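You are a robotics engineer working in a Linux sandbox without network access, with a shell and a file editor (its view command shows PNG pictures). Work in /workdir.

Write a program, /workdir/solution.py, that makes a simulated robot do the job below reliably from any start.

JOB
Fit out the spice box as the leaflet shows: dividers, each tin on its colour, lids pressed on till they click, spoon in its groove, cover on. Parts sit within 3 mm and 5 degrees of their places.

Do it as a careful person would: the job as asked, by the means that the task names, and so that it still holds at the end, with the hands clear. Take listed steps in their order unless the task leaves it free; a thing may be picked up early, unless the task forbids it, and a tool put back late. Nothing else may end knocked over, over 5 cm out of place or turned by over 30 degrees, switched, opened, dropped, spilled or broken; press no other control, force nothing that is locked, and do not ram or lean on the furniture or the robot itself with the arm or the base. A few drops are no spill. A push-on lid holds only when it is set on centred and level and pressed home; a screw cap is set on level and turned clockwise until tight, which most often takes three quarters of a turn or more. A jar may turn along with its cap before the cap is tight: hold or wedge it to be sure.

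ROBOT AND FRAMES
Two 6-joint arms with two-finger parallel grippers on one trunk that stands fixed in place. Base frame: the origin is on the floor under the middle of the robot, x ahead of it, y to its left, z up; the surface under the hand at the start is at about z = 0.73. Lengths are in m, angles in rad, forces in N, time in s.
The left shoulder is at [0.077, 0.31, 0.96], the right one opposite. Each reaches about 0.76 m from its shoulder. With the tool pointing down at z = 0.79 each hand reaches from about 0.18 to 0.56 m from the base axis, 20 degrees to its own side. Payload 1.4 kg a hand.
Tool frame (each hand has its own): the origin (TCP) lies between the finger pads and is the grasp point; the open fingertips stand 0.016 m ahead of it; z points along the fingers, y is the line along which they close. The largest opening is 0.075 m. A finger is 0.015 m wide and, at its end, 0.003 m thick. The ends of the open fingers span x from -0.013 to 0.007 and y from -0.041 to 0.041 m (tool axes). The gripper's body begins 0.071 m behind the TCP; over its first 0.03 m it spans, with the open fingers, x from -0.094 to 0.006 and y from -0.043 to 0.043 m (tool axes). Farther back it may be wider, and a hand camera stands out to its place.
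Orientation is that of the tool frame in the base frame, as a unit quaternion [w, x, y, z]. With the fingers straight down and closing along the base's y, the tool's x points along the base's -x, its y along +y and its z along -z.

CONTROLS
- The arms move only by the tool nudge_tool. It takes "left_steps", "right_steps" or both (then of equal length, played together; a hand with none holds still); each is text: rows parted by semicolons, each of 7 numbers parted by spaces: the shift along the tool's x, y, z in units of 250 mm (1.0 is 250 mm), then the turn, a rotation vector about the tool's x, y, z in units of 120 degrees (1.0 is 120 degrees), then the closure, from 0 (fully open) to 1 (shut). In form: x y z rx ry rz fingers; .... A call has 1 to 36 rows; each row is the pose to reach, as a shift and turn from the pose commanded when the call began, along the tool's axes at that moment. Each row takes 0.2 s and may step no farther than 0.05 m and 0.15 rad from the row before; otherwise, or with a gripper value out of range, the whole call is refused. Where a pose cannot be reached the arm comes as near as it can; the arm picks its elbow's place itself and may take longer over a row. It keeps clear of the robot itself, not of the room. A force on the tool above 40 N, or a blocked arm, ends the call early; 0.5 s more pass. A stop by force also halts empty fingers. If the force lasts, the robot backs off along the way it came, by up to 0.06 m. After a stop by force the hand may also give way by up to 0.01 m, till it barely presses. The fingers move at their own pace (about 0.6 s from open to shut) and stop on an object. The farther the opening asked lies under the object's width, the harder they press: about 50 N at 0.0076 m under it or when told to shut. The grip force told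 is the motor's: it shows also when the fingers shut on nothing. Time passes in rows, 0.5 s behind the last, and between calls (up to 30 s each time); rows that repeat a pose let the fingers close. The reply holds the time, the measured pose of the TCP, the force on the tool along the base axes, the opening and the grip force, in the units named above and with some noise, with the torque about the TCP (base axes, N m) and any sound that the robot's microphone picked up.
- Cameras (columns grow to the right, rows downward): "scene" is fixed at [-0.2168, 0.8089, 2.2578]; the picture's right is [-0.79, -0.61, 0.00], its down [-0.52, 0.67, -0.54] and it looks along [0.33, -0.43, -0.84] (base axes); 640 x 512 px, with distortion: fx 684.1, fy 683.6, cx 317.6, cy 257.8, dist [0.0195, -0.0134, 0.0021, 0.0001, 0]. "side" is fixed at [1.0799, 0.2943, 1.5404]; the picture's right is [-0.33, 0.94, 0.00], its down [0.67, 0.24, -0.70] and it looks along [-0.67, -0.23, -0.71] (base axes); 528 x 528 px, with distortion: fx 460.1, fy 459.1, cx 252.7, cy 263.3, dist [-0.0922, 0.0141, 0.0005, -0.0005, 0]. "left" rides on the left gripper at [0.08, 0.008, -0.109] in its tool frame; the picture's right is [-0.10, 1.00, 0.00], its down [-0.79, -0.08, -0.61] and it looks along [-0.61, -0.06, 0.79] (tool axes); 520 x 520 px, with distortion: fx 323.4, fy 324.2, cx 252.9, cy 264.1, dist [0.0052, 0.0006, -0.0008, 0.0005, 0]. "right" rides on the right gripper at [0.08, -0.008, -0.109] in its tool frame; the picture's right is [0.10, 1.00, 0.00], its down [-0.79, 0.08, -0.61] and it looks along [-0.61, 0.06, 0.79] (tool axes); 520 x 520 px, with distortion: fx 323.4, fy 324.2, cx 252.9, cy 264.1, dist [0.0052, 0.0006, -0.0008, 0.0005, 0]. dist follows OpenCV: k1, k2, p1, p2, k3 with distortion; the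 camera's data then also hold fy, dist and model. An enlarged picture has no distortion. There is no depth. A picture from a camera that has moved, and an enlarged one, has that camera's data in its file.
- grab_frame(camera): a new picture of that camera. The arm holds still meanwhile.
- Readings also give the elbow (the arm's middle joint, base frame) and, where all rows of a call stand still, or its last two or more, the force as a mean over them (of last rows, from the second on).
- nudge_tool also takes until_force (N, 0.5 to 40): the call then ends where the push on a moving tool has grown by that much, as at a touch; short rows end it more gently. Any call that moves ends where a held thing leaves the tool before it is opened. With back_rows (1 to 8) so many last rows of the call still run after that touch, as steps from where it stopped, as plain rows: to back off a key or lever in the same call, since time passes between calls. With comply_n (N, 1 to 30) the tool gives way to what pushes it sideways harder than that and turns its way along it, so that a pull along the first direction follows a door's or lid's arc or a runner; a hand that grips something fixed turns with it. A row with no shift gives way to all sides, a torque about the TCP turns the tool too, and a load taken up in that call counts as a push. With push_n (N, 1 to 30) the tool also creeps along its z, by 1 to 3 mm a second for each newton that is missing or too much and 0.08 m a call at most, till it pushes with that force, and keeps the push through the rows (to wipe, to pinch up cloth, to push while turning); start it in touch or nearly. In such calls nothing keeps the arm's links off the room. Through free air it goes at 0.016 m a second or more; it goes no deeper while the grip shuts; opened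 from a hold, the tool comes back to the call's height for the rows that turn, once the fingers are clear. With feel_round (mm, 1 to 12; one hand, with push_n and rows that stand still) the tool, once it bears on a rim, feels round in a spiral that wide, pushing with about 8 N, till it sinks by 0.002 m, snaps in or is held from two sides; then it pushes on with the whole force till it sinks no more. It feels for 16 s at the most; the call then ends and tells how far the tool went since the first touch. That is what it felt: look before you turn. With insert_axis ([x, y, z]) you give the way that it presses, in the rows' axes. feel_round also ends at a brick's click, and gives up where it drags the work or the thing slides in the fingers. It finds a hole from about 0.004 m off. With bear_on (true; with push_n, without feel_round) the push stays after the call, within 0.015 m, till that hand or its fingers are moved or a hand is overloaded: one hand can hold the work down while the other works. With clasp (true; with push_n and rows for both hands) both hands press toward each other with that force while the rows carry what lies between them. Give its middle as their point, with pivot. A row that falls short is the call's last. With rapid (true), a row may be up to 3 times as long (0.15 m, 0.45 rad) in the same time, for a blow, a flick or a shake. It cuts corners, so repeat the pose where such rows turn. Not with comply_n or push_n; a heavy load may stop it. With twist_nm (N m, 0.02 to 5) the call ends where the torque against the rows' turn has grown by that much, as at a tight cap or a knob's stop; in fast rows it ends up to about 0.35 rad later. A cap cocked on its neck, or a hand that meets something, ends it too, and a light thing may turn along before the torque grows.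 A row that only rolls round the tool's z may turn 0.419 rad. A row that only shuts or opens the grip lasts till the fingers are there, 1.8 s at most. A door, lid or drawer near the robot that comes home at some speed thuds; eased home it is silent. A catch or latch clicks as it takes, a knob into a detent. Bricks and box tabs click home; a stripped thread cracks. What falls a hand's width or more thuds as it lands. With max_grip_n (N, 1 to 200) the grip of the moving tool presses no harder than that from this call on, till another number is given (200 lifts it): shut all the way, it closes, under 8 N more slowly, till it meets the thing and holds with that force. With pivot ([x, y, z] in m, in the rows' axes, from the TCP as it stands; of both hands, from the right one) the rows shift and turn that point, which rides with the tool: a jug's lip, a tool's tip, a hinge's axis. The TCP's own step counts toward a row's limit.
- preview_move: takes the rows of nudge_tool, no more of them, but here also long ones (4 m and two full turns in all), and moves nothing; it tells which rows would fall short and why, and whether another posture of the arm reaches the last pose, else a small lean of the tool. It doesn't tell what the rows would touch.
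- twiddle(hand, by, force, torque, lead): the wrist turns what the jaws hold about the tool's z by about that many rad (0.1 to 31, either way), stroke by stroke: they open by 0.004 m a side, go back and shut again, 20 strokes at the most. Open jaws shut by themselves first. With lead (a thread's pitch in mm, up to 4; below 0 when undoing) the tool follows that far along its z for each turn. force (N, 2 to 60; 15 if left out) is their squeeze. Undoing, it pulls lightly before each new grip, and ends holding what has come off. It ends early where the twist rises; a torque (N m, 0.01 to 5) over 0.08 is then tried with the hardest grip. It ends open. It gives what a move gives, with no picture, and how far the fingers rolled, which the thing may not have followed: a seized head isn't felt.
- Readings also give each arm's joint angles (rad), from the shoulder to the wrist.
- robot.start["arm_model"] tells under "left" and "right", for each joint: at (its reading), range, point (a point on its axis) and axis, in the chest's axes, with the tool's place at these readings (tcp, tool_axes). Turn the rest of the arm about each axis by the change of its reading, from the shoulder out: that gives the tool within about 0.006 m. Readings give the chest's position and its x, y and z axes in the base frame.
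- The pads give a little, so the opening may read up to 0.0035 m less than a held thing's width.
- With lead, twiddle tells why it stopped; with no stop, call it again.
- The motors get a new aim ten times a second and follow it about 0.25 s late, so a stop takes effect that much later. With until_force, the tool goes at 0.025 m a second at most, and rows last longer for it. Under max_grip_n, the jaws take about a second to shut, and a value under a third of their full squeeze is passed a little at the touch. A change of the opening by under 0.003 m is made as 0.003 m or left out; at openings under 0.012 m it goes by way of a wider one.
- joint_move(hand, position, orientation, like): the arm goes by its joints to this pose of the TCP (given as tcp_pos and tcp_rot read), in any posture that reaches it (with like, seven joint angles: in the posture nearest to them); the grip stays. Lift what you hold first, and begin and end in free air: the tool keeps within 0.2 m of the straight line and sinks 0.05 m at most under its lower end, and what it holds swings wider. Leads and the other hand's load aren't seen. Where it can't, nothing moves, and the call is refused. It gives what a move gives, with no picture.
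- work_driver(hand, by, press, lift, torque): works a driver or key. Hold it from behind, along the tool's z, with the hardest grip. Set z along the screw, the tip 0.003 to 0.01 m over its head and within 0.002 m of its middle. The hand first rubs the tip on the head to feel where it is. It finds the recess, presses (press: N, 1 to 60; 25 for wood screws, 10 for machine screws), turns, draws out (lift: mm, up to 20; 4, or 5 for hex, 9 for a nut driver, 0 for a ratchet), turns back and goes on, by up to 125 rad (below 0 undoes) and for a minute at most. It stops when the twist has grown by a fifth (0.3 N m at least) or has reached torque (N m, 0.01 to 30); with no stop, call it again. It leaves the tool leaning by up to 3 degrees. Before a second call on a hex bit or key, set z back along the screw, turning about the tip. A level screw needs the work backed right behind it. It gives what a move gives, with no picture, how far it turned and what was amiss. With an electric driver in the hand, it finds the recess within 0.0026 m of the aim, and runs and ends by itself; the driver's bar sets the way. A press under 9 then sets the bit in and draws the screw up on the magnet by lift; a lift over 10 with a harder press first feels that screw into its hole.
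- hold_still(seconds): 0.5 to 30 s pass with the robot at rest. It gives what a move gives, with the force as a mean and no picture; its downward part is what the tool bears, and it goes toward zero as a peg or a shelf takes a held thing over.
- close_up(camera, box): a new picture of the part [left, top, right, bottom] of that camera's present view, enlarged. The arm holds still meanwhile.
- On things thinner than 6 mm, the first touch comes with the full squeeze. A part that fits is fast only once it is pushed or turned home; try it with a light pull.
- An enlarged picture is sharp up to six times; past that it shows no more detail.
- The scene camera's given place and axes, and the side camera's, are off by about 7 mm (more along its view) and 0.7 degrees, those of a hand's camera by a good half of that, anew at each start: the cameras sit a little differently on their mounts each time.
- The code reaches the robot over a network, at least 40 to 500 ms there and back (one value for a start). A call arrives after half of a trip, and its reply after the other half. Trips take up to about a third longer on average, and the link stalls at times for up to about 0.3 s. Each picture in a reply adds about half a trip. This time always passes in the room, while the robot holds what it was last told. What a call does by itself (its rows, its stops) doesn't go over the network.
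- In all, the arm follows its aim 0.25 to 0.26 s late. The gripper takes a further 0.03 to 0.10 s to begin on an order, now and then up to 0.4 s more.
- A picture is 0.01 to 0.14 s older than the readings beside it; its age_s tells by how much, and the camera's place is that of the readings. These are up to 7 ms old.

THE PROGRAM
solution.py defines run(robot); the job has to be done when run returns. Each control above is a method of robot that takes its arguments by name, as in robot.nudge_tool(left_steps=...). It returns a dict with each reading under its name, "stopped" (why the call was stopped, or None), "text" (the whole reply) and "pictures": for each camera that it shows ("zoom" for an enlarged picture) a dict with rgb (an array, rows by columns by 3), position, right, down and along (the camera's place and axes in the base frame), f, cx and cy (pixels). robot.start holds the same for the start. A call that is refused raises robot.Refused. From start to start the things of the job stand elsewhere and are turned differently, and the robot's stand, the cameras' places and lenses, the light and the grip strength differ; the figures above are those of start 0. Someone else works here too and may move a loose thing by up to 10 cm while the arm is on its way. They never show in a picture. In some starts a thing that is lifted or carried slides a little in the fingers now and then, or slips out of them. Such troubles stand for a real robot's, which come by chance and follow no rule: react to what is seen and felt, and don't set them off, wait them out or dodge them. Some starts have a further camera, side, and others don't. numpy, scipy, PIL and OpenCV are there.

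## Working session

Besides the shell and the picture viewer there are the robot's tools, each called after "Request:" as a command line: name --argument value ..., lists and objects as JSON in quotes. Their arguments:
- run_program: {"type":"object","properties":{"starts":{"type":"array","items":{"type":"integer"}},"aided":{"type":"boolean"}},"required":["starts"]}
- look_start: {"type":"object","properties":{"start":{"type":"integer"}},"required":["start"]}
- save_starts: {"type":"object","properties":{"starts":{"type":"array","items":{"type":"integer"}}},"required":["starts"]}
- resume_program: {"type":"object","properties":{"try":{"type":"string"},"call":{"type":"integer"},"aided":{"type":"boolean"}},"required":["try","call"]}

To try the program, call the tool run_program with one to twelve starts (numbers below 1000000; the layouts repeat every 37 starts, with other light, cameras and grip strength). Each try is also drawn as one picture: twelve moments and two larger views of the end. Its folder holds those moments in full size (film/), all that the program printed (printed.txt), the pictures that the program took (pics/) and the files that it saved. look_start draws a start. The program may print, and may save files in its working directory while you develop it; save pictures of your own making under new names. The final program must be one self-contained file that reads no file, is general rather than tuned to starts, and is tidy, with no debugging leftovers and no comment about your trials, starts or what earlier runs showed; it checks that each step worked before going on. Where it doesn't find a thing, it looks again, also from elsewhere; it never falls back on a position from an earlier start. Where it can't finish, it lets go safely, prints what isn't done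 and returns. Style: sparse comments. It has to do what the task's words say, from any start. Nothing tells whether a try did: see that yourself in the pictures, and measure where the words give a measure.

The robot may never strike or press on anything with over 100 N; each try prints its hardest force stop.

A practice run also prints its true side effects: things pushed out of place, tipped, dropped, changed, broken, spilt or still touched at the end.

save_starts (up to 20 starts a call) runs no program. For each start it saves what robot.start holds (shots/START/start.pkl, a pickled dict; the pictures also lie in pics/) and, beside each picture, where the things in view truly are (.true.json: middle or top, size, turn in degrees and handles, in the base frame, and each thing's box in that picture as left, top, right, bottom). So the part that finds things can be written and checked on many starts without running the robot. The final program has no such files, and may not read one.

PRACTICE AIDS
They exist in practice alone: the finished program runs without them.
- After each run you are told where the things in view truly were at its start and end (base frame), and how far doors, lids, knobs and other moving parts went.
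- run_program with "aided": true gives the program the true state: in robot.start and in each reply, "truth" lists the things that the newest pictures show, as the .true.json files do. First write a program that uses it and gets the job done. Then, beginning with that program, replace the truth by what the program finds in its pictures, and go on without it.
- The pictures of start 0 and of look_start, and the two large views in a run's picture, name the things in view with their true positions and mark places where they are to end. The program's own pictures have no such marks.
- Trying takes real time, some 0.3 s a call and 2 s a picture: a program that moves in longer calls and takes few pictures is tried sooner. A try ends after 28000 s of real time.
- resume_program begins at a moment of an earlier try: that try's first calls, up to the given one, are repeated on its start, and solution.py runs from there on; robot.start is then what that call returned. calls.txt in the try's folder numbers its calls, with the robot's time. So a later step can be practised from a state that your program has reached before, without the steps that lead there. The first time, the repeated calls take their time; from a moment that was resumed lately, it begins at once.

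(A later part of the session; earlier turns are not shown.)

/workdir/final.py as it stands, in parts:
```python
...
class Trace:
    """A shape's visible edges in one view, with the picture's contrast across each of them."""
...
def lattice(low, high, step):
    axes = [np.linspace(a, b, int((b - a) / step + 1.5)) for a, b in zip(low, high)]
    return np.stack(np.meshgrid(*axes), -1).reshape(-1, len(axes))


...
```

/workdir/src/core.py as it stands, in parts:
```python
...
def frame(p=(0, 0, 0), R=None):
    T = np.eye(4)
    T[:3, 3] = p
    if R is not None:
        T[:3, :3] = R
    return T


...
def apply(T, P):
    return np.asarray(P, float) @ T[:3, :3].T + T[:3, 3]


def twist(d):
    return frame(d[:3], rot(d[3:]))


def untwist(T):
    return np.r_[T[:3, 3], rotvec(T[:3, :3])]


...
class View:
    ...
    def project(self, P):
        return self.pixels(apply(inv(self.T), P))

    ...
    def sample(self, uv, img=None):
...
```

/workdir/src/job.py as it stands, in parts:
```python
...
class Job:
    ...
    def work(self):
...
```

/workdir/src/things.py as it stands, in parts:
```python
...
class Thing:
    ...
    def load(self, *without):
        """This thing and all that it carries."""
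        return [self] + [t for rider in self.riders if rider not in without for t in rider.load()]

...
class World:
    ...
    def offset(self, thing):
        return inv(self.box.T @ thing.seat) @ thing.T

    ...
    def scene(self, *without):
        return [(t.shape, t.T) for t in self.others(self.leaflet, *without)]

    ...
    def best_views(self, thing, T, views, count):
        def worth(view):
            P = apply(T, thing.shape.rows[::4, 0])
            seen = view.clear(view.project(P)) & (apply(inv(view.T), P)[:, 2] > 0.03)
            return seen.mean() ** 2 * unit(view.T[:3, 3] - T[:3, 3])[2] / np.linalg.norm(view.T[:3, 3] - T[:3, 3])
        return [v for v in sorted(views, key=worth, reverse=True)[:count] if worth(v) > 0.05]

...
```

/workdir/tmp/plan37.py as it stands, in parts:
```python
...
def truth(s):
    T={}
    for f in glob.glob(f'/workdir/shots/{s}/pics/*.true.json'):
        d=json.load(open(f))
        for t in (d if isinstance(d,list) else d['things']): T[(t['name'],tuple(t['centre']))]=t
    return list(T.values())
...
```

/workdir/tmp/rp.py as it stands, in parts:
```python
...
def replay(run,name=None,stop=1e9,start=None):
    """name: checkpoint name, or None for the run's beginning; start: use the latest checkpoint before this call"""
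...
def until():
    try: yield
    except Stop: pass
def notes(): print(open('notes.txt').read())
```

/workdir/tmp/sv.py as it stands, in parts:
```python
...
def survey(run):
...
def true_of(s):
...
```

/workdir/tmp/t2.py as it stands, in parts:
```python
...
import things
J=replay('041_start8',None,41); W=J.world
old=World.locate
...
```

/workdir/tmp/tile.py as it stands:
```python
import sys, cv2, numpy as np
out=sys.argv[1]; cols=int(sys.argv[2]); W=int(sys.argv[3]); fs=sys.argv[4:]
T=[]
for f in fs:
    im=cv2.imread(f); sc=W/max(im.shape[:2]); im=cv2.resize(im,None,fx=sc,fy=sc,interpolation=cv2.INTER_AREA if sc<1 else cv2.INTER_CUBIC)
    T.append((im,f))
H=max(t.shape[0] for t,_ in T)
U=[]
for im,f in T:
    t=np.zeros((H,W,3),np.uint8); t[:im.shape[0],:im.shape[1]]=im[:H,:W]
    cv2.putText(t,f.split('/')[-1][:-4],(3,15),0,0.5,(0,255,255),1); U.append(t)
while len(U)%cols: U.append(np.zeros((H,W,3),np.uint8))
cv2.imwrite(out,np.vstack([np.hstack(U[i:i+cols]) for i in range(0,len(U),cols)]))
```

```bash
cd /workdir && cat > tmp/t1.py <<'E'
from tmp.sv import *
ims=[]
for run in ['036_start11','041_start21','041_start20','041_start17','038_start7','041_start8','040_start13','041_start16','038_start4','041_start18','041_start19','041_start23']:
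    J,views=survey(run); t=true_of(int(run.split('start')[1])); W=J.world
    off=W.box.T[:3,3]-t['box'][:3,3]; T=frame(off)@t['spoon']
    v=W.best_views(W.spoon,T,views,1)[0]
    g=lattice((-.08,-.08),(.08,.08),.0005).reshape(321,321,2)
    P=apply(T,np.dstack([g,0*g[...,0]+.002]).reshape(-1,3)); im=v.sample(v.project(P)).reshape(321,321,3)[::-1]
    im=np.ascontiguousarray((255*(im[:,:,::-1]/255)**.8).astype(np.uint8)); cv2.putText(im,run[4:]+' t%d z%.0f'%(t['tilt'],t['spoon'][2,3]*1e3-730),(5,15),0,.5,(0,0,255),1); ims.append(im)
cv2.imwrite('/workdir/tmp/o.png',np.vstack([np.hstack(ims[i:i+4]) for i in (0,4,8)]))
E
./py tmp/t1.py; ./py -c "
from tmp.plan37 import *
for s in range(37):
    for t in truth(s):
        if 'spoon' in t['name']: print(s,t['centre'],t['yaw'],t['tilt'],t['foot_top_z'],end=' | ')
"
```

```text
0 [0.339, 0.245, 0.733] 124.0 0 [0.73, 0.736] | 1 [0.293, 0.036, 0.744] -90.0 0 [0.741, 0.747] | 2 [0.227, 0.284, 0.733] 110.0 0 [0.73, 0.736] | 3 [0.486, -0.057, 0.733] 163.0 0 [0.73, 0.736] | 4 [0.302, 0.193, 0.733] -122.0 0 [0.73, 0.736] | 5 [0.309, 0.104, 0.733] 60.0 0 [0.73, 0.736] | 6 [0.276, 0.129, 0.74] -103.0 19 [0.728, 0.752] | 7 [0.271, 0.18, 0.739] -91.0 6 [0.73, 0.748] | 8 [0.397, 0.163, 0.74] -84.0 7 [0.73, 0.75] | 9 [0.312, 0.27, 0.733] -47.0 0 [0.73, 0.736] | 10 [0.328, 0.104, 0.742] -101.0 11 [0.728, 0.755] | 11 [0.406, 0.073, 0.744] -76.0 14 [0.727, 0.76] | 12 [0.204, 0.093, 0.733] -72.0 0 [0.73, 0.736] | 13 [0.322, 0.247, 0.739] 110.0 8 [0.728, 0.75] | 14 [0.323, 0.211, 0.733] -112.0 0 [0.73, 0.736] | 15 [0.246, 0.369, 0.733] 89.0 0 [0.73, 0.736] | 16 [0.204, 0.257, 0.733] -126.0 0 [0.73, 0.736] | 17 [0.359, 0.209, 0.739] 53.0 8 [0.728, 0.749] | 18 [0.379, 0.191, 0.733] 57.0 0 [0.73, 0.736] | 19 [0.233, -0.07, 0.733] -94.0 0 [0.73,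 0.736] | 20 [0.279, 0.247, 0.739] 26.0 26 [0.721, 0.757] | 21 [0.213, 0.185, 0.744] -92.0 0 [0.741, 0.747] | 22 [0.263, 0.232, 0.733] 169.0 0 [0.73, 0.736] | 23 [0.362, -0.061, 0.733] -84.0 0 [0.73, 0.736] | 24 [0.271, 0.18, 0.733] -141.0 0 [0.73, 0.736] | 25 [0.21, 0.189, 0.744] -68.0 0 [0.741, 0.747] | 26 [0.255, 0.111, 0.735] 100.0 5 [0.729, 0.742] | 27 [0.291, 0.246, 0.733] 66.0 0 [0.73, 0.736] | 28 [0.526, 0.165, 0.733] 91.0 0 [0.73, 0.736] | 29 [0.272, 0.241, 0.733] -28.0 0 [0.73, 0.736] | 30 [0.31, 0.229, 0.733] 148.0 0 [0.73, 0.736] | 31 [0.266, 0.167, 0.733] -85.0 0 [0.73, 0.736] | 32 [0.338, 0.247, 0.744] -138.0 0 [0.741, 0.748] | 33 [0.242, 0.203, 0.733] -76.0 0 [0.73, 0.736] | 34 [0.317, 0.02, 0.737] 8.0 0 [0.734, 0.74] | 35 [0.266, 0.088, 0.738] -151.0 7 [0.729, 0.748] | 36 [0.383, 0.225, 0.733] -88.0 0 [0.73, 0.736] | 
```

View /workdir/tmp/o.png

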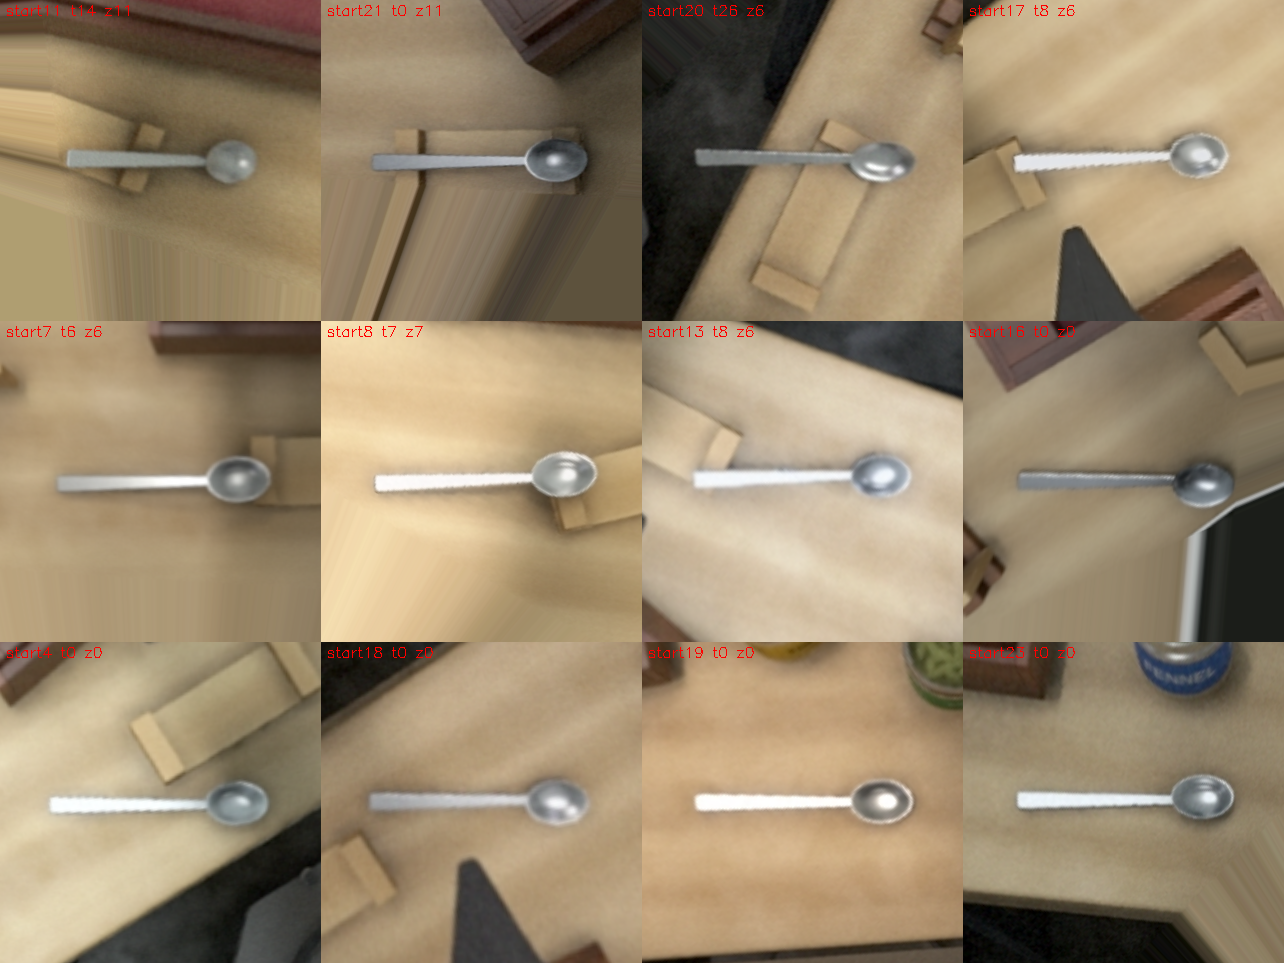

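```bash
cd /workdir && cat > tmp/rel.py <<'E'
import sys,glob,re,numpy as np
np.set_printoptions(precision=1,suppress=True,linewidth=170)
for f in sorted(sum([glob.glob(f'/workdir/runs/{r}*/notes.txt') for r in sys.argv[1:]],[])):
    D={}; head=None; n=0
    for l in open(f):
        if ' cost ' in l and not l.startswith('box'): head=l; n=0
        if l.startswith('  obs'): last=np.array(l.split('|')[0].split()[1:7],float); F=float(l.split('| F')[1].split()[0]); n+=1
        if l.startswith('  rests'):
            r=np.array(l.split('|')[0].split()[1:7],float); k=('lid' if head.startswith('lid') else 'tin' if ' tin ' in head else 'x')+('I' if 'inside' in head else '')
            if k[0]!='x': D.setdefault(k,[]).append([np.hypot(*last[:2]),np.hypot(*r[:2]),np.hypot(*(r-last)[:2]),last[2],np.hypot(*last[3:5]),r[2],n])
    print(f.split('/')[3],' '.join('%s n%d obs %.1f rest %.1f jump %.1f z%.1f tilt%.1f rz%.1f k%.0f |'%(k,len(v),*np.mean(v,0)) for k,v in D.items()))
E
./py tmp/rel.py 041 038; grep -A200 "lid of the purple" runs/041_start20/notes.txt | sed 's/|[^|]*| F/F/' | cut -c1-170 | head -70
```

```text
038_start2 tin n6 obs 1.2 rest 1.4 jump 0.9 z0.1 tilt0.6 rz-0.6 k6 | tinI n2 obs 1.2 rest 1.1 jump 0.7 z-0.2 tilt0.6 rz-0.5 k2 | lid n6 obs 1.0 rest 1.6 jump 1.6 z0.2 tilt0.6 rz-0.3 k10 | lidI n5 obs 1.1 rest 1.4 jump 0.7 z-0.0 tilt1.3 rz-0.2 k5 |
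038_start4 tin n6 obs 1.2 rest 1.4 jump 0.5 z0.4 tilt0.3 rz-0.7 k5 | tinI n9 obs 1.1 rest 1.4 jump 0.7 z0.5 tilt0.4 rz-0.8 k3 | lid n5 obs 1.0 rest 1.2 jump 0.9 z0.8 tilt0.9 rz-0.0 k9 | lidI n2 obs 1.2 rest 2.1 jump 1.6 z0.6 tilt1.3 rz-0.8 k3 |
038_start5 
038_start7 tin n6 obs 1.1 rest 1.4 jump 0.6 z0.4 tilt0.6 rz-0.5 k5 | tinI n5 obs 2.0 rest 2.3 jump 1.1 z0.2 tilt0.4 rz-0.5 k5 | lid n6 obs 1.0 rest 2.1 jump 1.4 z0.1 tilt0.3 rz-0.7 k9 | lidI n6 obs 0.9 rest 1.7 jump 1.4 z0.6 tilt0.5 rz-0.3 k4 |
041_start16 tin n6 obs 1.1 rest 1.2 jump 0.3 z0.3 tilt0.4 rz-0.5 k5 | lid n6 obs 1.0 rest 1.7 jump 1.2 z0.2 tilt0.4 rz-0.3 k9 | lidI n6 obs 1.2 rest 1.5 jump 0.9 z0.5 tilt1.2 rz0.3 k4 |
041_start17 tin n6 obs 1.2 rest 1.7 jump 1.0 z0.4 tilt0.4 rz-0.2 k5 | tinI n3 obs 0.9 rest 1.4 jump 1.0 z0.5 tilt0.3 rz-0.4 k4 | lid n6 obs 0.7 rest 1.1 jump 0.7 z0.4 tilt0.5 rz-0.2 k9 | lidI n1 obs 0.4 rest 1.1 jump 0.8 z1.2 tilt0.4 rz0.7 k5 |
041_start18 
041_start19 tin n6 obs 1.2 rest 1.3 jump 0.7 z0.9 tilt0.4 rz-0.7 k5 | tinI n3 obs 0.9 rest 0.9 jump 0.6 z0.8 tilt0.4 rz-0.7 k3 | lid n6 obs 1.1 rest 1.7 jump 1.1 z0.1 tilt0.5 rz-0.6 k9 | lidI n3 obs 0.6 rest 1.2 jump 0.9 z0.5 tilt0.4 rz0.4 k5 |
041_start20 tin n6 obs 1.3 rest 1.8 jump 1.2 z-0.3 tilt0.4 rz-0.8 k6 | tinI n6 obs 1.0 rest 1.8 jump 1.3 z0.1 tilt0.5 rz-1.0 k3 | lid n6 obs 1.1 rest 2.2 jump 1.8 z0.5 tilt0.4 rz-0.5 k9 | lidI n13 obs 1.2 rest 2.6 jump 2.0 z0.2 tilt0.7 rz-0.9 k4 |
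041_start21 tin n6 obs 0.9 rest 1.1 jump 1.1 z0.5 tilt0.6 rz-0.7 k5 | lid n6 obs 0.7 rest 1.4 jump 1.5 z0.4 tilt0.8 rz-0.1 k8 | lidI n4 obs 1.5 rest 1.6 jump 1.1 z0.2 tilt0.7 rz-0.1 k6 |
041_start23 tin n6 obs 0.9 rest 1.7 jump 1.3 z0.7 tilt0.6 rz-0.6 k6 | tinI n3 obs 0.8 rest 1.7 jump 1.5 z0.2 tilt0.7 rz-0.2 k5 | lid n2 obs 1.0 rest 1.2 jump 1.3 z-0.2 tilt1.4 rz-0.4 k8 |
041_start8 
lid of the purple tin left final cost 0.87 lean 20 bend 0.66 1.35 t 858.0 call 542
 seen 0.94/102 -1.2 1.5 1.2 -0.0 -0.0 0.0 c 545
 seen 0.93/80 -0.3 0.8 -0.1 -0.0 -0.0 -0.0 c 547
 trim 4 -0.3 0.9 -0.6 0.2
 grip 0.0133 52.7
  obs 1.8 -0.4 43.2 -0.3 -0.9 0.4 | 0.49/74 1.7 -0.1 -1.0 0.3 -2.2 0.2 F 1.9 c 557
   tin 0.57/128:-1.5,1.7
  obs -0.8 -0.8 9.6 -0.0 -4.8 0.1 | 0.51/76 2.8 -0.5 -1.7 0.2 -3.2 0.2 F -0.1 c 561
  obs 4.1 1.8 2.1 -0.0 -5.1 0.3 | 0.50/77 5.4 -1.0 -3.6 0.2 -4.2 0.2 F 1.5 c 564
  obs 2.3 3.7 3.1 0.0 0.3 0.1 | 0.54/83 4.4 -1.0 -3.2 0.2 -3.4 0.2 F -0.4 c 567
  push 10 [-2.1, 0.0, 11.0] 
  push 17 [2.7, 0.7, 18.6] snap
  obs 1.9 3.4 8.5 -0.1 -3.2 0.1 | 0.56/88 5.4 -1.0 -3.1 0.2 -6.8 0.2 F -2.1 c 573
   pull 0.41/24 0.46/39
  obs 1.9 3.3 8.7 -0.1 -3.4 0.2 | 0.60/93 5.3 -1.0 -2.8 0.1 -7.0 0.2 F -2.1 c 575
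  obs 1.0 0.6 4.2 -0.1 -0.0 0.0 | 0.51/79 5.5 -1.0 -3.2 0.1 -6.9 0.2 F -0.5 c 578
  obs -0.8 -0.9 0.2 -0.1 -0.0 0.2 | 0.59/93 5.1 -1.0 -3.1 0.1 -6.7 0.2 F -0.2 c 582
  rests -3.2 0.8 -1.4 1.5 0.6 0.2 | 0.72/102 | 0.56/756 -0.0 0.0 -0.1 0.0 -0.1 0.0 0.58/743 -0.9 -0.2 0.8 0.1 -0.0 0.1 c 586
   others 0.60/153:1.0,0.2 0.50/99:0.0,-0.6 0.58/130:-1.0,-0.7 0.62/154:0.4,-0.6
lid of the purple tin left inside cost 0.39 lean 10 bend 1.07 1.07 t 925.0 call 586
 seen 0.84/91 -3.1 2.4 2.3 -0.0 -0.0 -0.0 c 588
 seen 0.78/69 -0.6 -1.4 0.8 -0.0 -0.0 -0.0 c 590
 trim 3 0.6 0.6 0.0 -0.0
 grip 0.0137 52.4
  obs -1.6 -3.3 -0.1 -0.3 -2.3 0.1 | 0.71/99 4.0 -0.1 -2.4 0.9 -2.4 -0.0 F -0.4 c 596
  obs -1.5 -3.4 -0.1 -0.4 -2.5 0.0 | 0.73/98 4.0 -0.1 -2.3 0.9 -2.6 -0.0 F -0.4 c 598
  obs 0.5 0.0 1.9 -0.1 0.3 -0.0 | 0.71/106 3.5 -0.0 -2.0 0.9 -2.2 -0.0 F 0.7 c 602
  rests -1.6 2.9 -0.7 2.1 0.4 -0.1 | 0.61/115 | 0.57/765 0.0 -0.0 0.1 -0.0 -0.0 -0.0 0.56/707 1.7 1.1 -0.6 0.1 0.1 0.2 c 606
   others 0.62/156:1.2,0.2 0.42/83:0.0,-0.6 0.54/116:-0.8,-0.1 0.62/153:0.2,-0.5
lid of the purple tin left inside cost 0.40 lean 10 bend 1.07 1.07 t 944.6 call 606
 seen 0.82/88 -1.7 -1.3 3.2 0.0 -0.1 0.0 c 608
 seen 0.77/69 -0.6 -0.3 -0.7 -0.0 0.0 -0.0 c 610
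 trim 1 -0.7 0.2 -1.4 -0.1
 grip 0.0133 51.9
  obs -0.7 0.8 -0.2 -0.3 -1.9 -0.1 | 0.72/110 1.8 -0.2 -3.7 0.3 -1.8 -0.1 F 1.4 c 614
  obs -0.5 0.7 -0.4 -0.3 -2.0 -0.1 | 0.71/102 2.0 -0.3 -3.8 0.3 -1.9 -0.1 F 1.4 c 616
  rests -0.3 2.4 -1.0 -0.3 -2.9 -0.1 | 0.63/114 | 0.54/727 -0.1 0.0 0.1 -0.0 0.0 0.0 0.59/742 2.3 0.4 -0.5 0.1 0.2 0.1 c 620
   others 0.62/158:1.4,0.1 0.45/90:-0.7,-0.4 0.53/112:-0.8,0.1 0.63/156:0.3,-0.5
lid of the purple tin left inside cost 0.40 lean 10 bend 1.06 1.06 t 957.4 call 620
 seen 0.83/90 -2.6 -1.7 2.6 0.0 -0.1 0.0 c 622
 seen 0.77/71 -0.4 1.2 -0.1 0.0 -0.0 -0.0 c 624
 trim 2 -0.3 -0.1 -0.3 0.1
 grip 0.0133 52.1
  obs 0.7 2.0 1.1 -0.1 -2.0 0.2 | 0.60/91 1.3 -0.3 -2.0 -0.4 -1.9 0.1 F 0.0 c 629
  obs 0.9 1.9 1.1 -0.0 -2.1 0.2 | 0.65/98 1.4 -0.4 -2.0 -0.4 -2.1 0.1 F 0.0 c 631
  obs 1.0 1.4 0.5 -0.1 -0.2 -0.0 | 0.70/104 1.8 -0.5 -2.5 -0.4 -2.0 0.1 F -0.5 c 635
  obs -2.0 0.4 -0.3 -0.3 -0.9 -0.1 | 0.58/88 3.2 -0.8 -3.9 -0.5 -3.2 0.1 F 1.1 c 639
  obs 2.5 -1.0 0.1 -0.3 -0.5 -0.2 | 0.60/92 3.8 -1.0 -4.3 -0.5 -3.6 0.1 F -1.8 c 643
  obs -1.2 -0.6 -0.3 -0.2 -0.5 0.1 | 0.58/88 3.7 -1.0 -4.2 -0.4 -4.2 0.1 F -0.2 c 647
  rests -3.1 -0.2 -1.7 -1.2 0.1 0.1 | 0.66/93 | 0.55/737 -0.1 -0.0 0.1 -0.1 0.0 -0.0 0.59/726 -0.4 0.5 0.6 0.1 -0.0 0.1 c 651
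   others 0.57/136:1.2,0.1 0.45/88:-1.2,0.0 0.57/120:-0.9,-0.6 0.62/155:0.4,-0.6
lid of the purple tin left inside cost 0.38 lean 10 bend 1.08 1.08 t 990.6 call 651
 seen 0.81/88 -1.9 -0.6 3.4 -0.0 -0.0 0.0 c 653
 seen 0.78/69 -1.0 -1.0 -0.4 0.0 -0.0 0.0 c 655
 trim 0 -0.1 -1.0 -1.1 -0.0
 grip 0.0133 52.1
  obs -2.3 -0.5 -0.0 0.0 -1.5 -0.1 | 0.70/107 2.8 -0.3 -3.1 -0.0 -1.8 -0.0 F 1.1 c 658
  obs -2.1 -0.7 -0.0 0.0 -1.8 -0.1 | 0.71/108 2.9 -0.4 -3.2 -0.1 -2.1 -0.0 F 1.1 c 660
  obs 3.0 1.3 -0.4 -0.3 -1.1 -0.2 | 0.66/101 4.5 -0.8 -4.9 -0.1 -2.8 -0.0 F 0.7 c 664
  obs -2.2 1.1 -0.2 -0.4 -0.4 -0.1 | 0.63/97 4.5 -0.9 -5.0 -0.1 -3.1 -0.0 F -0.3 c 668
  obs 0.9 -1.3 2.9 -0.4 0.1 -0.0 | 0.61/94 4.6 -1.1 -5.2 -0.2 -2.9 -0.0 F 0.4 c 672
  obs -0.0 -1.9 -0.1 -0.3 -1.3 -0.0 | 0.64/98 5.1 -1.0 -5.1 -0.2 -4.3 -0.0 F 0.3 c 676
  rests -1.2 -1.3 -0.9 0.5 -1.9 0.0 | 0.66/108 | 0.55/733 0.1 0.0 0.1 -0.0 0.0 -0.0 0.59/704 0.4 0.2 0.8 0.1 0.0 0.0 c 680
   others 0.59/136:1.2,0.1 0.56/107:-0.5,-0.6 0.51/106:-0.9,-0.8 0.60/149:0.4,-0.7
lid of the blue tin right relay cost 0.02 lean 5 bend 1.33 1.25 t 1023.9 call 681
 seen 0.93/100 1.9 -2.3 0.3 -0.0 -0.0 0.0 c 684
 seen 0.85/77 0.6 -1.2 -0.5 0.0 -0.0 0.0 c 686
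 trim 0 -0.8 -0.8 -0.3 0.0
 grip 0.0133 52.2
lid of the blue tin left final cost 0.46 lean 5 bend 1.09 0.97 t 1055.8 call 692
```

```bash
cd /workdir && ls runs/041_start20 | grep -v '^d0' ; ./py tmp/tile.py tmp/o.png 1 1040 runs/041_start20/d0602.png runs/041_start20/d0606.png
```

```text
calls.txt
d1000.png
d1004.png
d1008.png
d1012.png
d1016.png
d1018.png
d1027.png
d1029.png
d1037.png
d1041.png
d1044.png
d1047.png
d1053.png
d1055.png
d1058.png
d1061.png
d1065.png
d1069.png
d1071.png
d1082.png
d1084.png
d1090.png
d1094.png
d1097.png
d1100.png
d1106.png
d1108.png
d1111.png
d1114.png
d1118.png
d1122.png
d1125.png
d1127.png
d1132.png
d1140.png
d1142.png
d1152.png
d1154.png
d1166.png
d1168.png
d1175.png
d1178.png
d1181.png
d1184.png
d1188.png
d1192.png
d1196.png
d1198.png
d1200.png
film
film.png
log.pkl
notes.txt
pics
printed.txt
solution.py
```

View /workdir/tmp/o.png

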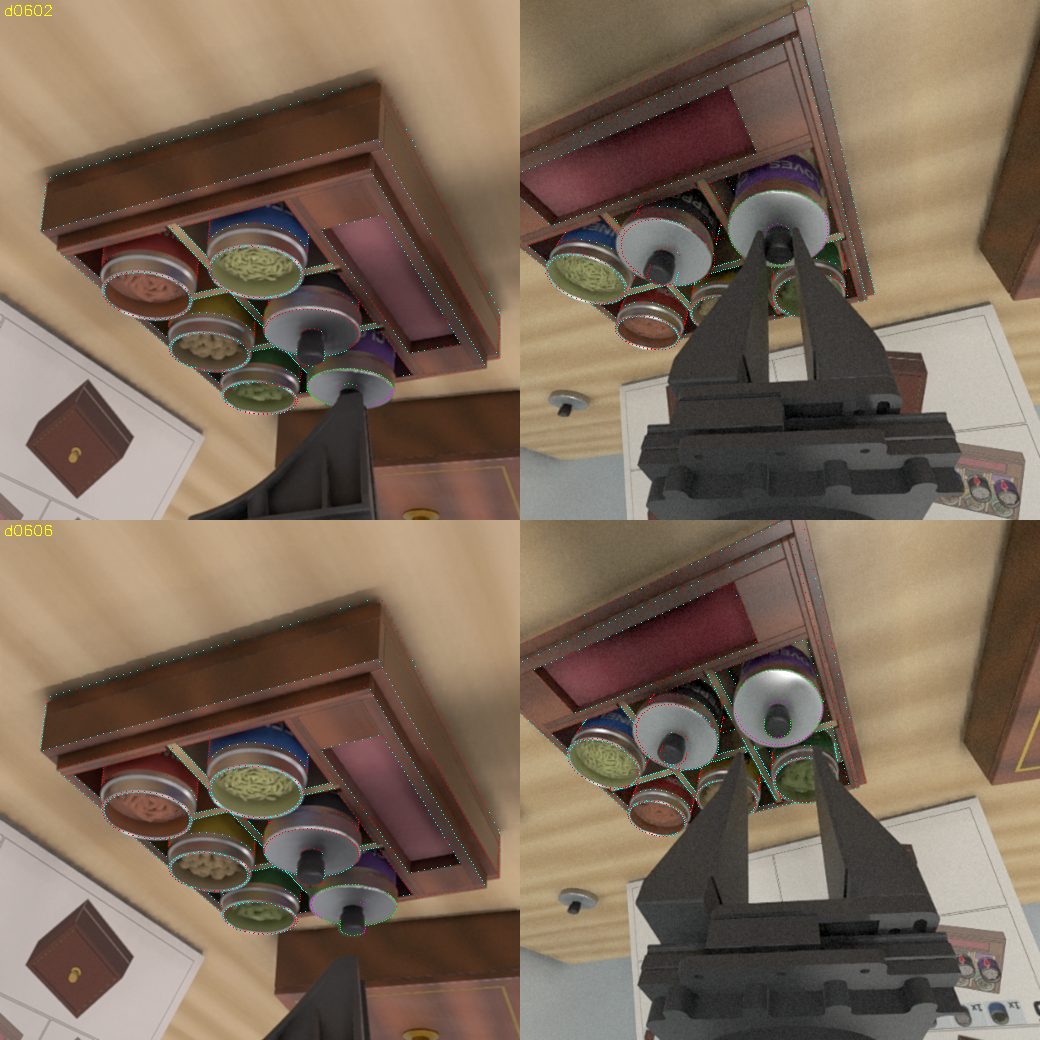

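```bash
cd /workdir && ./py -c "
import cv2,numpy as np
out=[]
for n,(x,y) in (('d0602',(670,140)),('d0606',(670,140))):
    im=cv2.imread(f'runs/041_start20/{n}.png')
    out.append(np.hstack([cv2.resize(im[270:440,240:420],None,fx=3.4,fy=3.4,interpolation=cv2.INTER_CUBIC),cv2.resize(im[125:295,610:850],None,fx=3.4,fy=3.4,interpolation=cv2.INTER_CUBIC)]))
cv2.imwrite('tmp/o.png',np.vstack(out))"
```

```text
(no output)
```

View /workdir/tmp/o.png

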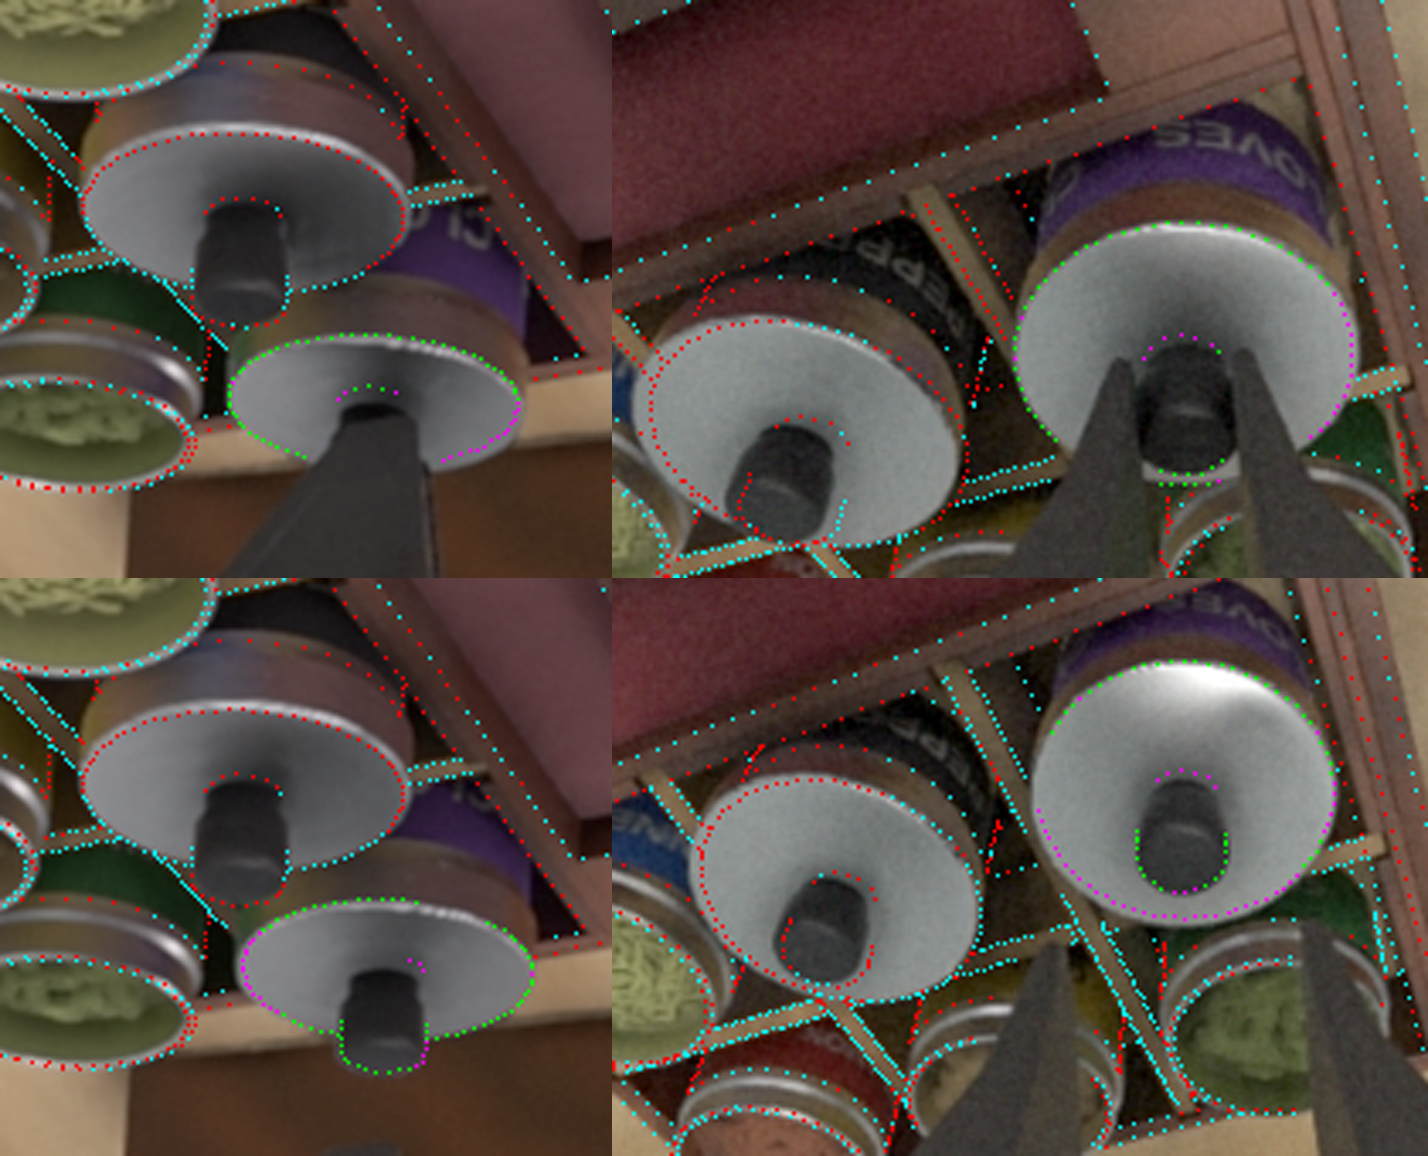

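```bash
cd /workdir && cat > tmp/viz.py <<'E'
from tmp.rp import *
def overlay(view,items,box=None,size=700):
    """items: (shape,T,others,colour)"""
    if box is None: box=(0,0,view.w,view.h)
    x0,y0,x1,y1=box; k=size/(x1-x0)
    im=(255*(view.img[:,:,::-1]/255)**.65).astype(np.uint8)
    im=cv2.warpAffine(im,np.array([[k,0,-k*x0],[0,k,-k*y0]]),(size,int(k*(y1-y0))),flags=cv2.INTER_CUBIC)
    for shape,T,others,c in items:
        t=Trace(view,shape,T,others,.001)
        for u,v in (t.uv-[x0,y0])*k: cv2.circle(im,(int(u*16),int(v*16)),16,c,-1,cv2.LINE_AA,4)
    return im
def around(view,P,m=10):
    uv=view.project(P); c=(uv.min(0)+uv.max(0))/2; h=np.ptp(uv,axis=0).max()/2+m
    return (*(c-h),*(c+h))
E
cat > tmp/t1.py <<'E'
from tmp.viz import *
J=replay('041_start20',stop=606,start=590)
with until(): J.work()
W=J.world; own,far=J.trip.views; box=W.box; ims=[]
print([(t.name[:8],mm(untwist(W.offset(t)))) for t in box.load()[1:]])
for v in (far,own):
    sc=W.scene(box)
    f0=Fit([v],box.shape,box.T,[1e-6]*6,sc,reach=(.001,))
    fs=[Fit([v],box.shape,box.T@twist(np.random.default_rng(k).normal(size=6)*[.002,.002,.002,.01,.01,.01]),[.01]*3+[.03]*3,sc,[.004,.004,.004,0,0,0]) for k in range(10)]
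    fs.sort(key=lambda f:-f.count)
    print('as is %.2f/%d'%(f0.support,f0.count),*['\n %.2f/%d '%(f.support,f.count)+mm(untwist(inv(box.T)@f.T)) for f in fs[:5]])
    ims.append(overlay(v,[(box.shape,box.T,sc,(0,0,255)),(box.shape,fs[0].T,sc,(0,255,0))],(40,0,400,360) if v is own else (20,50,520,450),760)[:600])
cv2.imwrite('/workdir/tmp/o.png',np.hstack(ims))
E
./py tmp/t1.py
```

```text
Traceback (most recent call last):
  File "/workdir/tmp/t1.py", line 4, in <module>
    W=J.world; own,far=J.trip.views; box=W.box; ims=[]
                       ^^^^^^^^^^^^
AttributeError: 'Trip' object has no attribute 'views'
```

View /workdir/tmp/o.png

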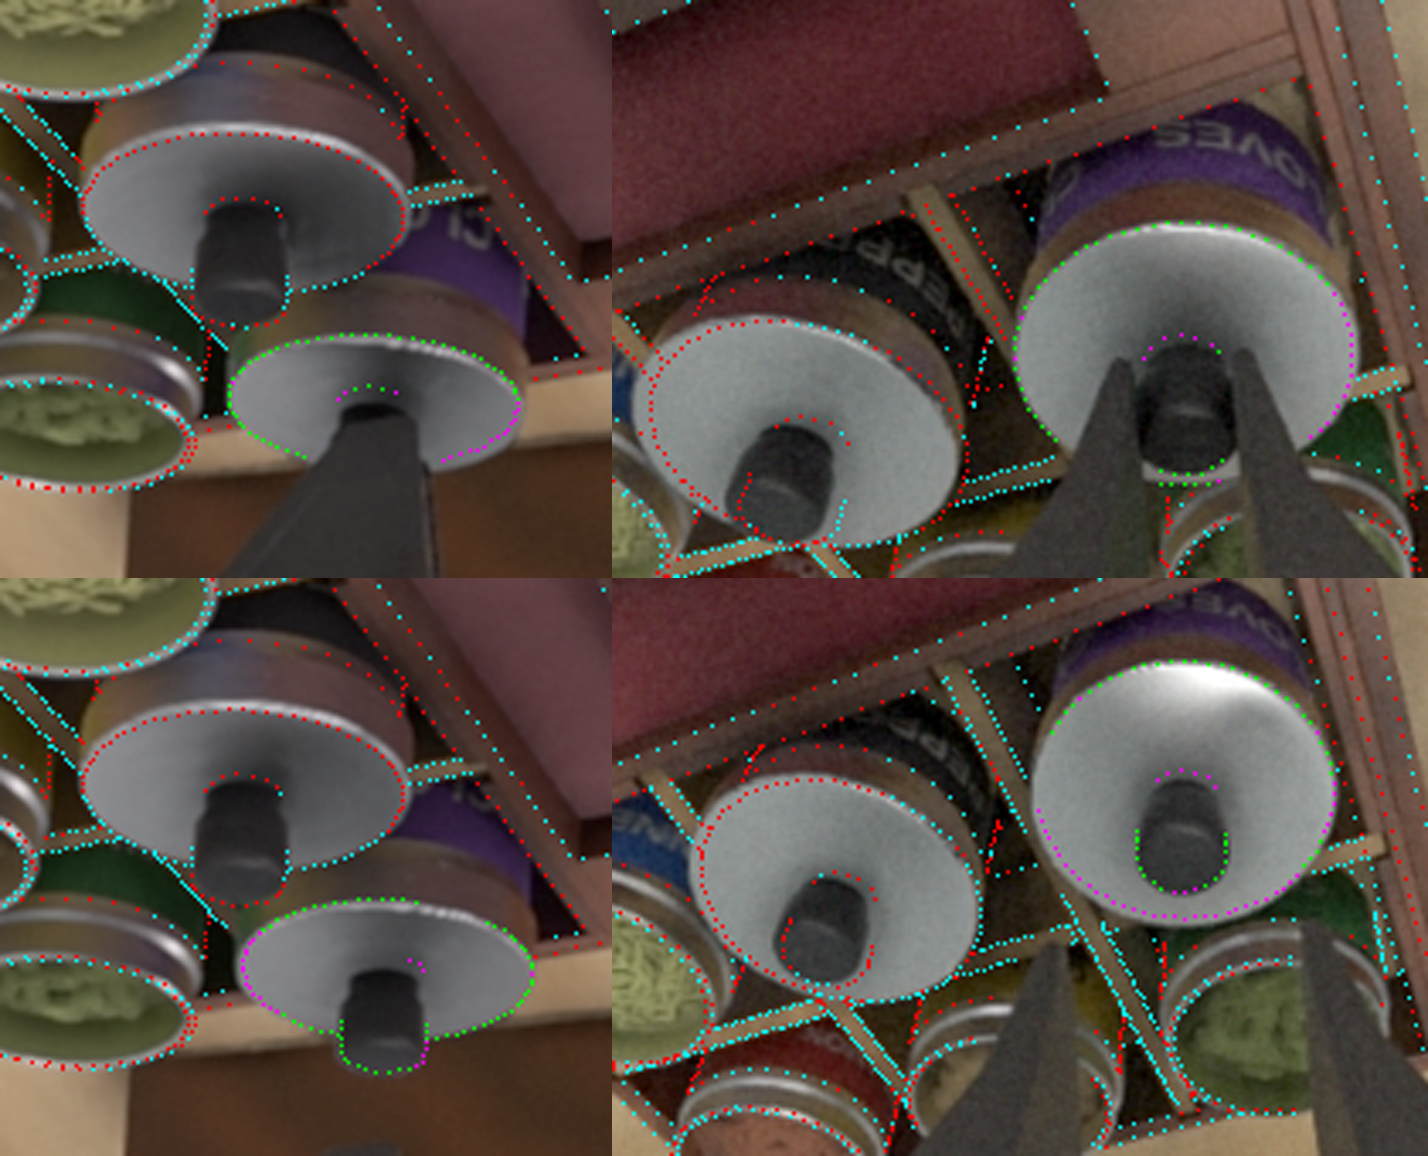

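```bash
cd /workdir && sed -i 's/stop=606/stop=602/' tmp/t1.py && ./py tmp/t1.py
```

```text
[('long div', '-0.0 0.7 0.0 -0.0 -0.0 -180.0'), ('short di', '1.2 0.2 0.0 0.0 0.0 0.1'), ('short di', '-0.6 1.1 0.0 0.0 0.0 0.0'), ('red tin', '1.0 0.2 0.0 0.0 0.0 45.0'), ('blue tin', '0.4 -0.6 0.0 0.0 0.0 134.7'), ('yellow t', '0.0 -0.6 0.0 0.0 0.0 45.4'), ('green ti', '-1.0 -0.7 0.0 0.0 0.0 45.0'), ('black ti', '1.7 -3.1 0.0 0.0 0.0 75.1'), ('lid of t', '1.7 -3.1 0.0 0.0 0.0 75.1'), ('purple t', '-1.6 -2.9 0.0 0.0 0.0 75.2')]
as is 0.52/269 
 0.61/313 0.3 -0.7 0.7 -0.2 0.2 0.1 
 0.61/313 0.3 -0.7 0.7 -0.2 0.2 0.1 
 0.60/311 0.3 -0.7 0.7 -0.2 0.3 0.1 
 0.61/311 0.3 -0.7 0.7 -0.2 0.3 0.1 
 0.60/311 0.3 -0.7 0.7 -0.2 0.3 0.1
as is 0.65/215 
 0.66/220 -0.1 0.3 -0.2 0.1 -0.1 0.0 
 0.65/219 -0.0 0.5 -0.4 0.3 -0.3 0.0 
 0.66/219 -0.1 0.3 -0.2 0.1 -0.1 0.0 
 0.65/218 -0.1 0.3 -0.2 0.2 -0.1 0.0 
 0.65/218 -0.1 0.2 -0.1 0.0 -0.0 0.0
```

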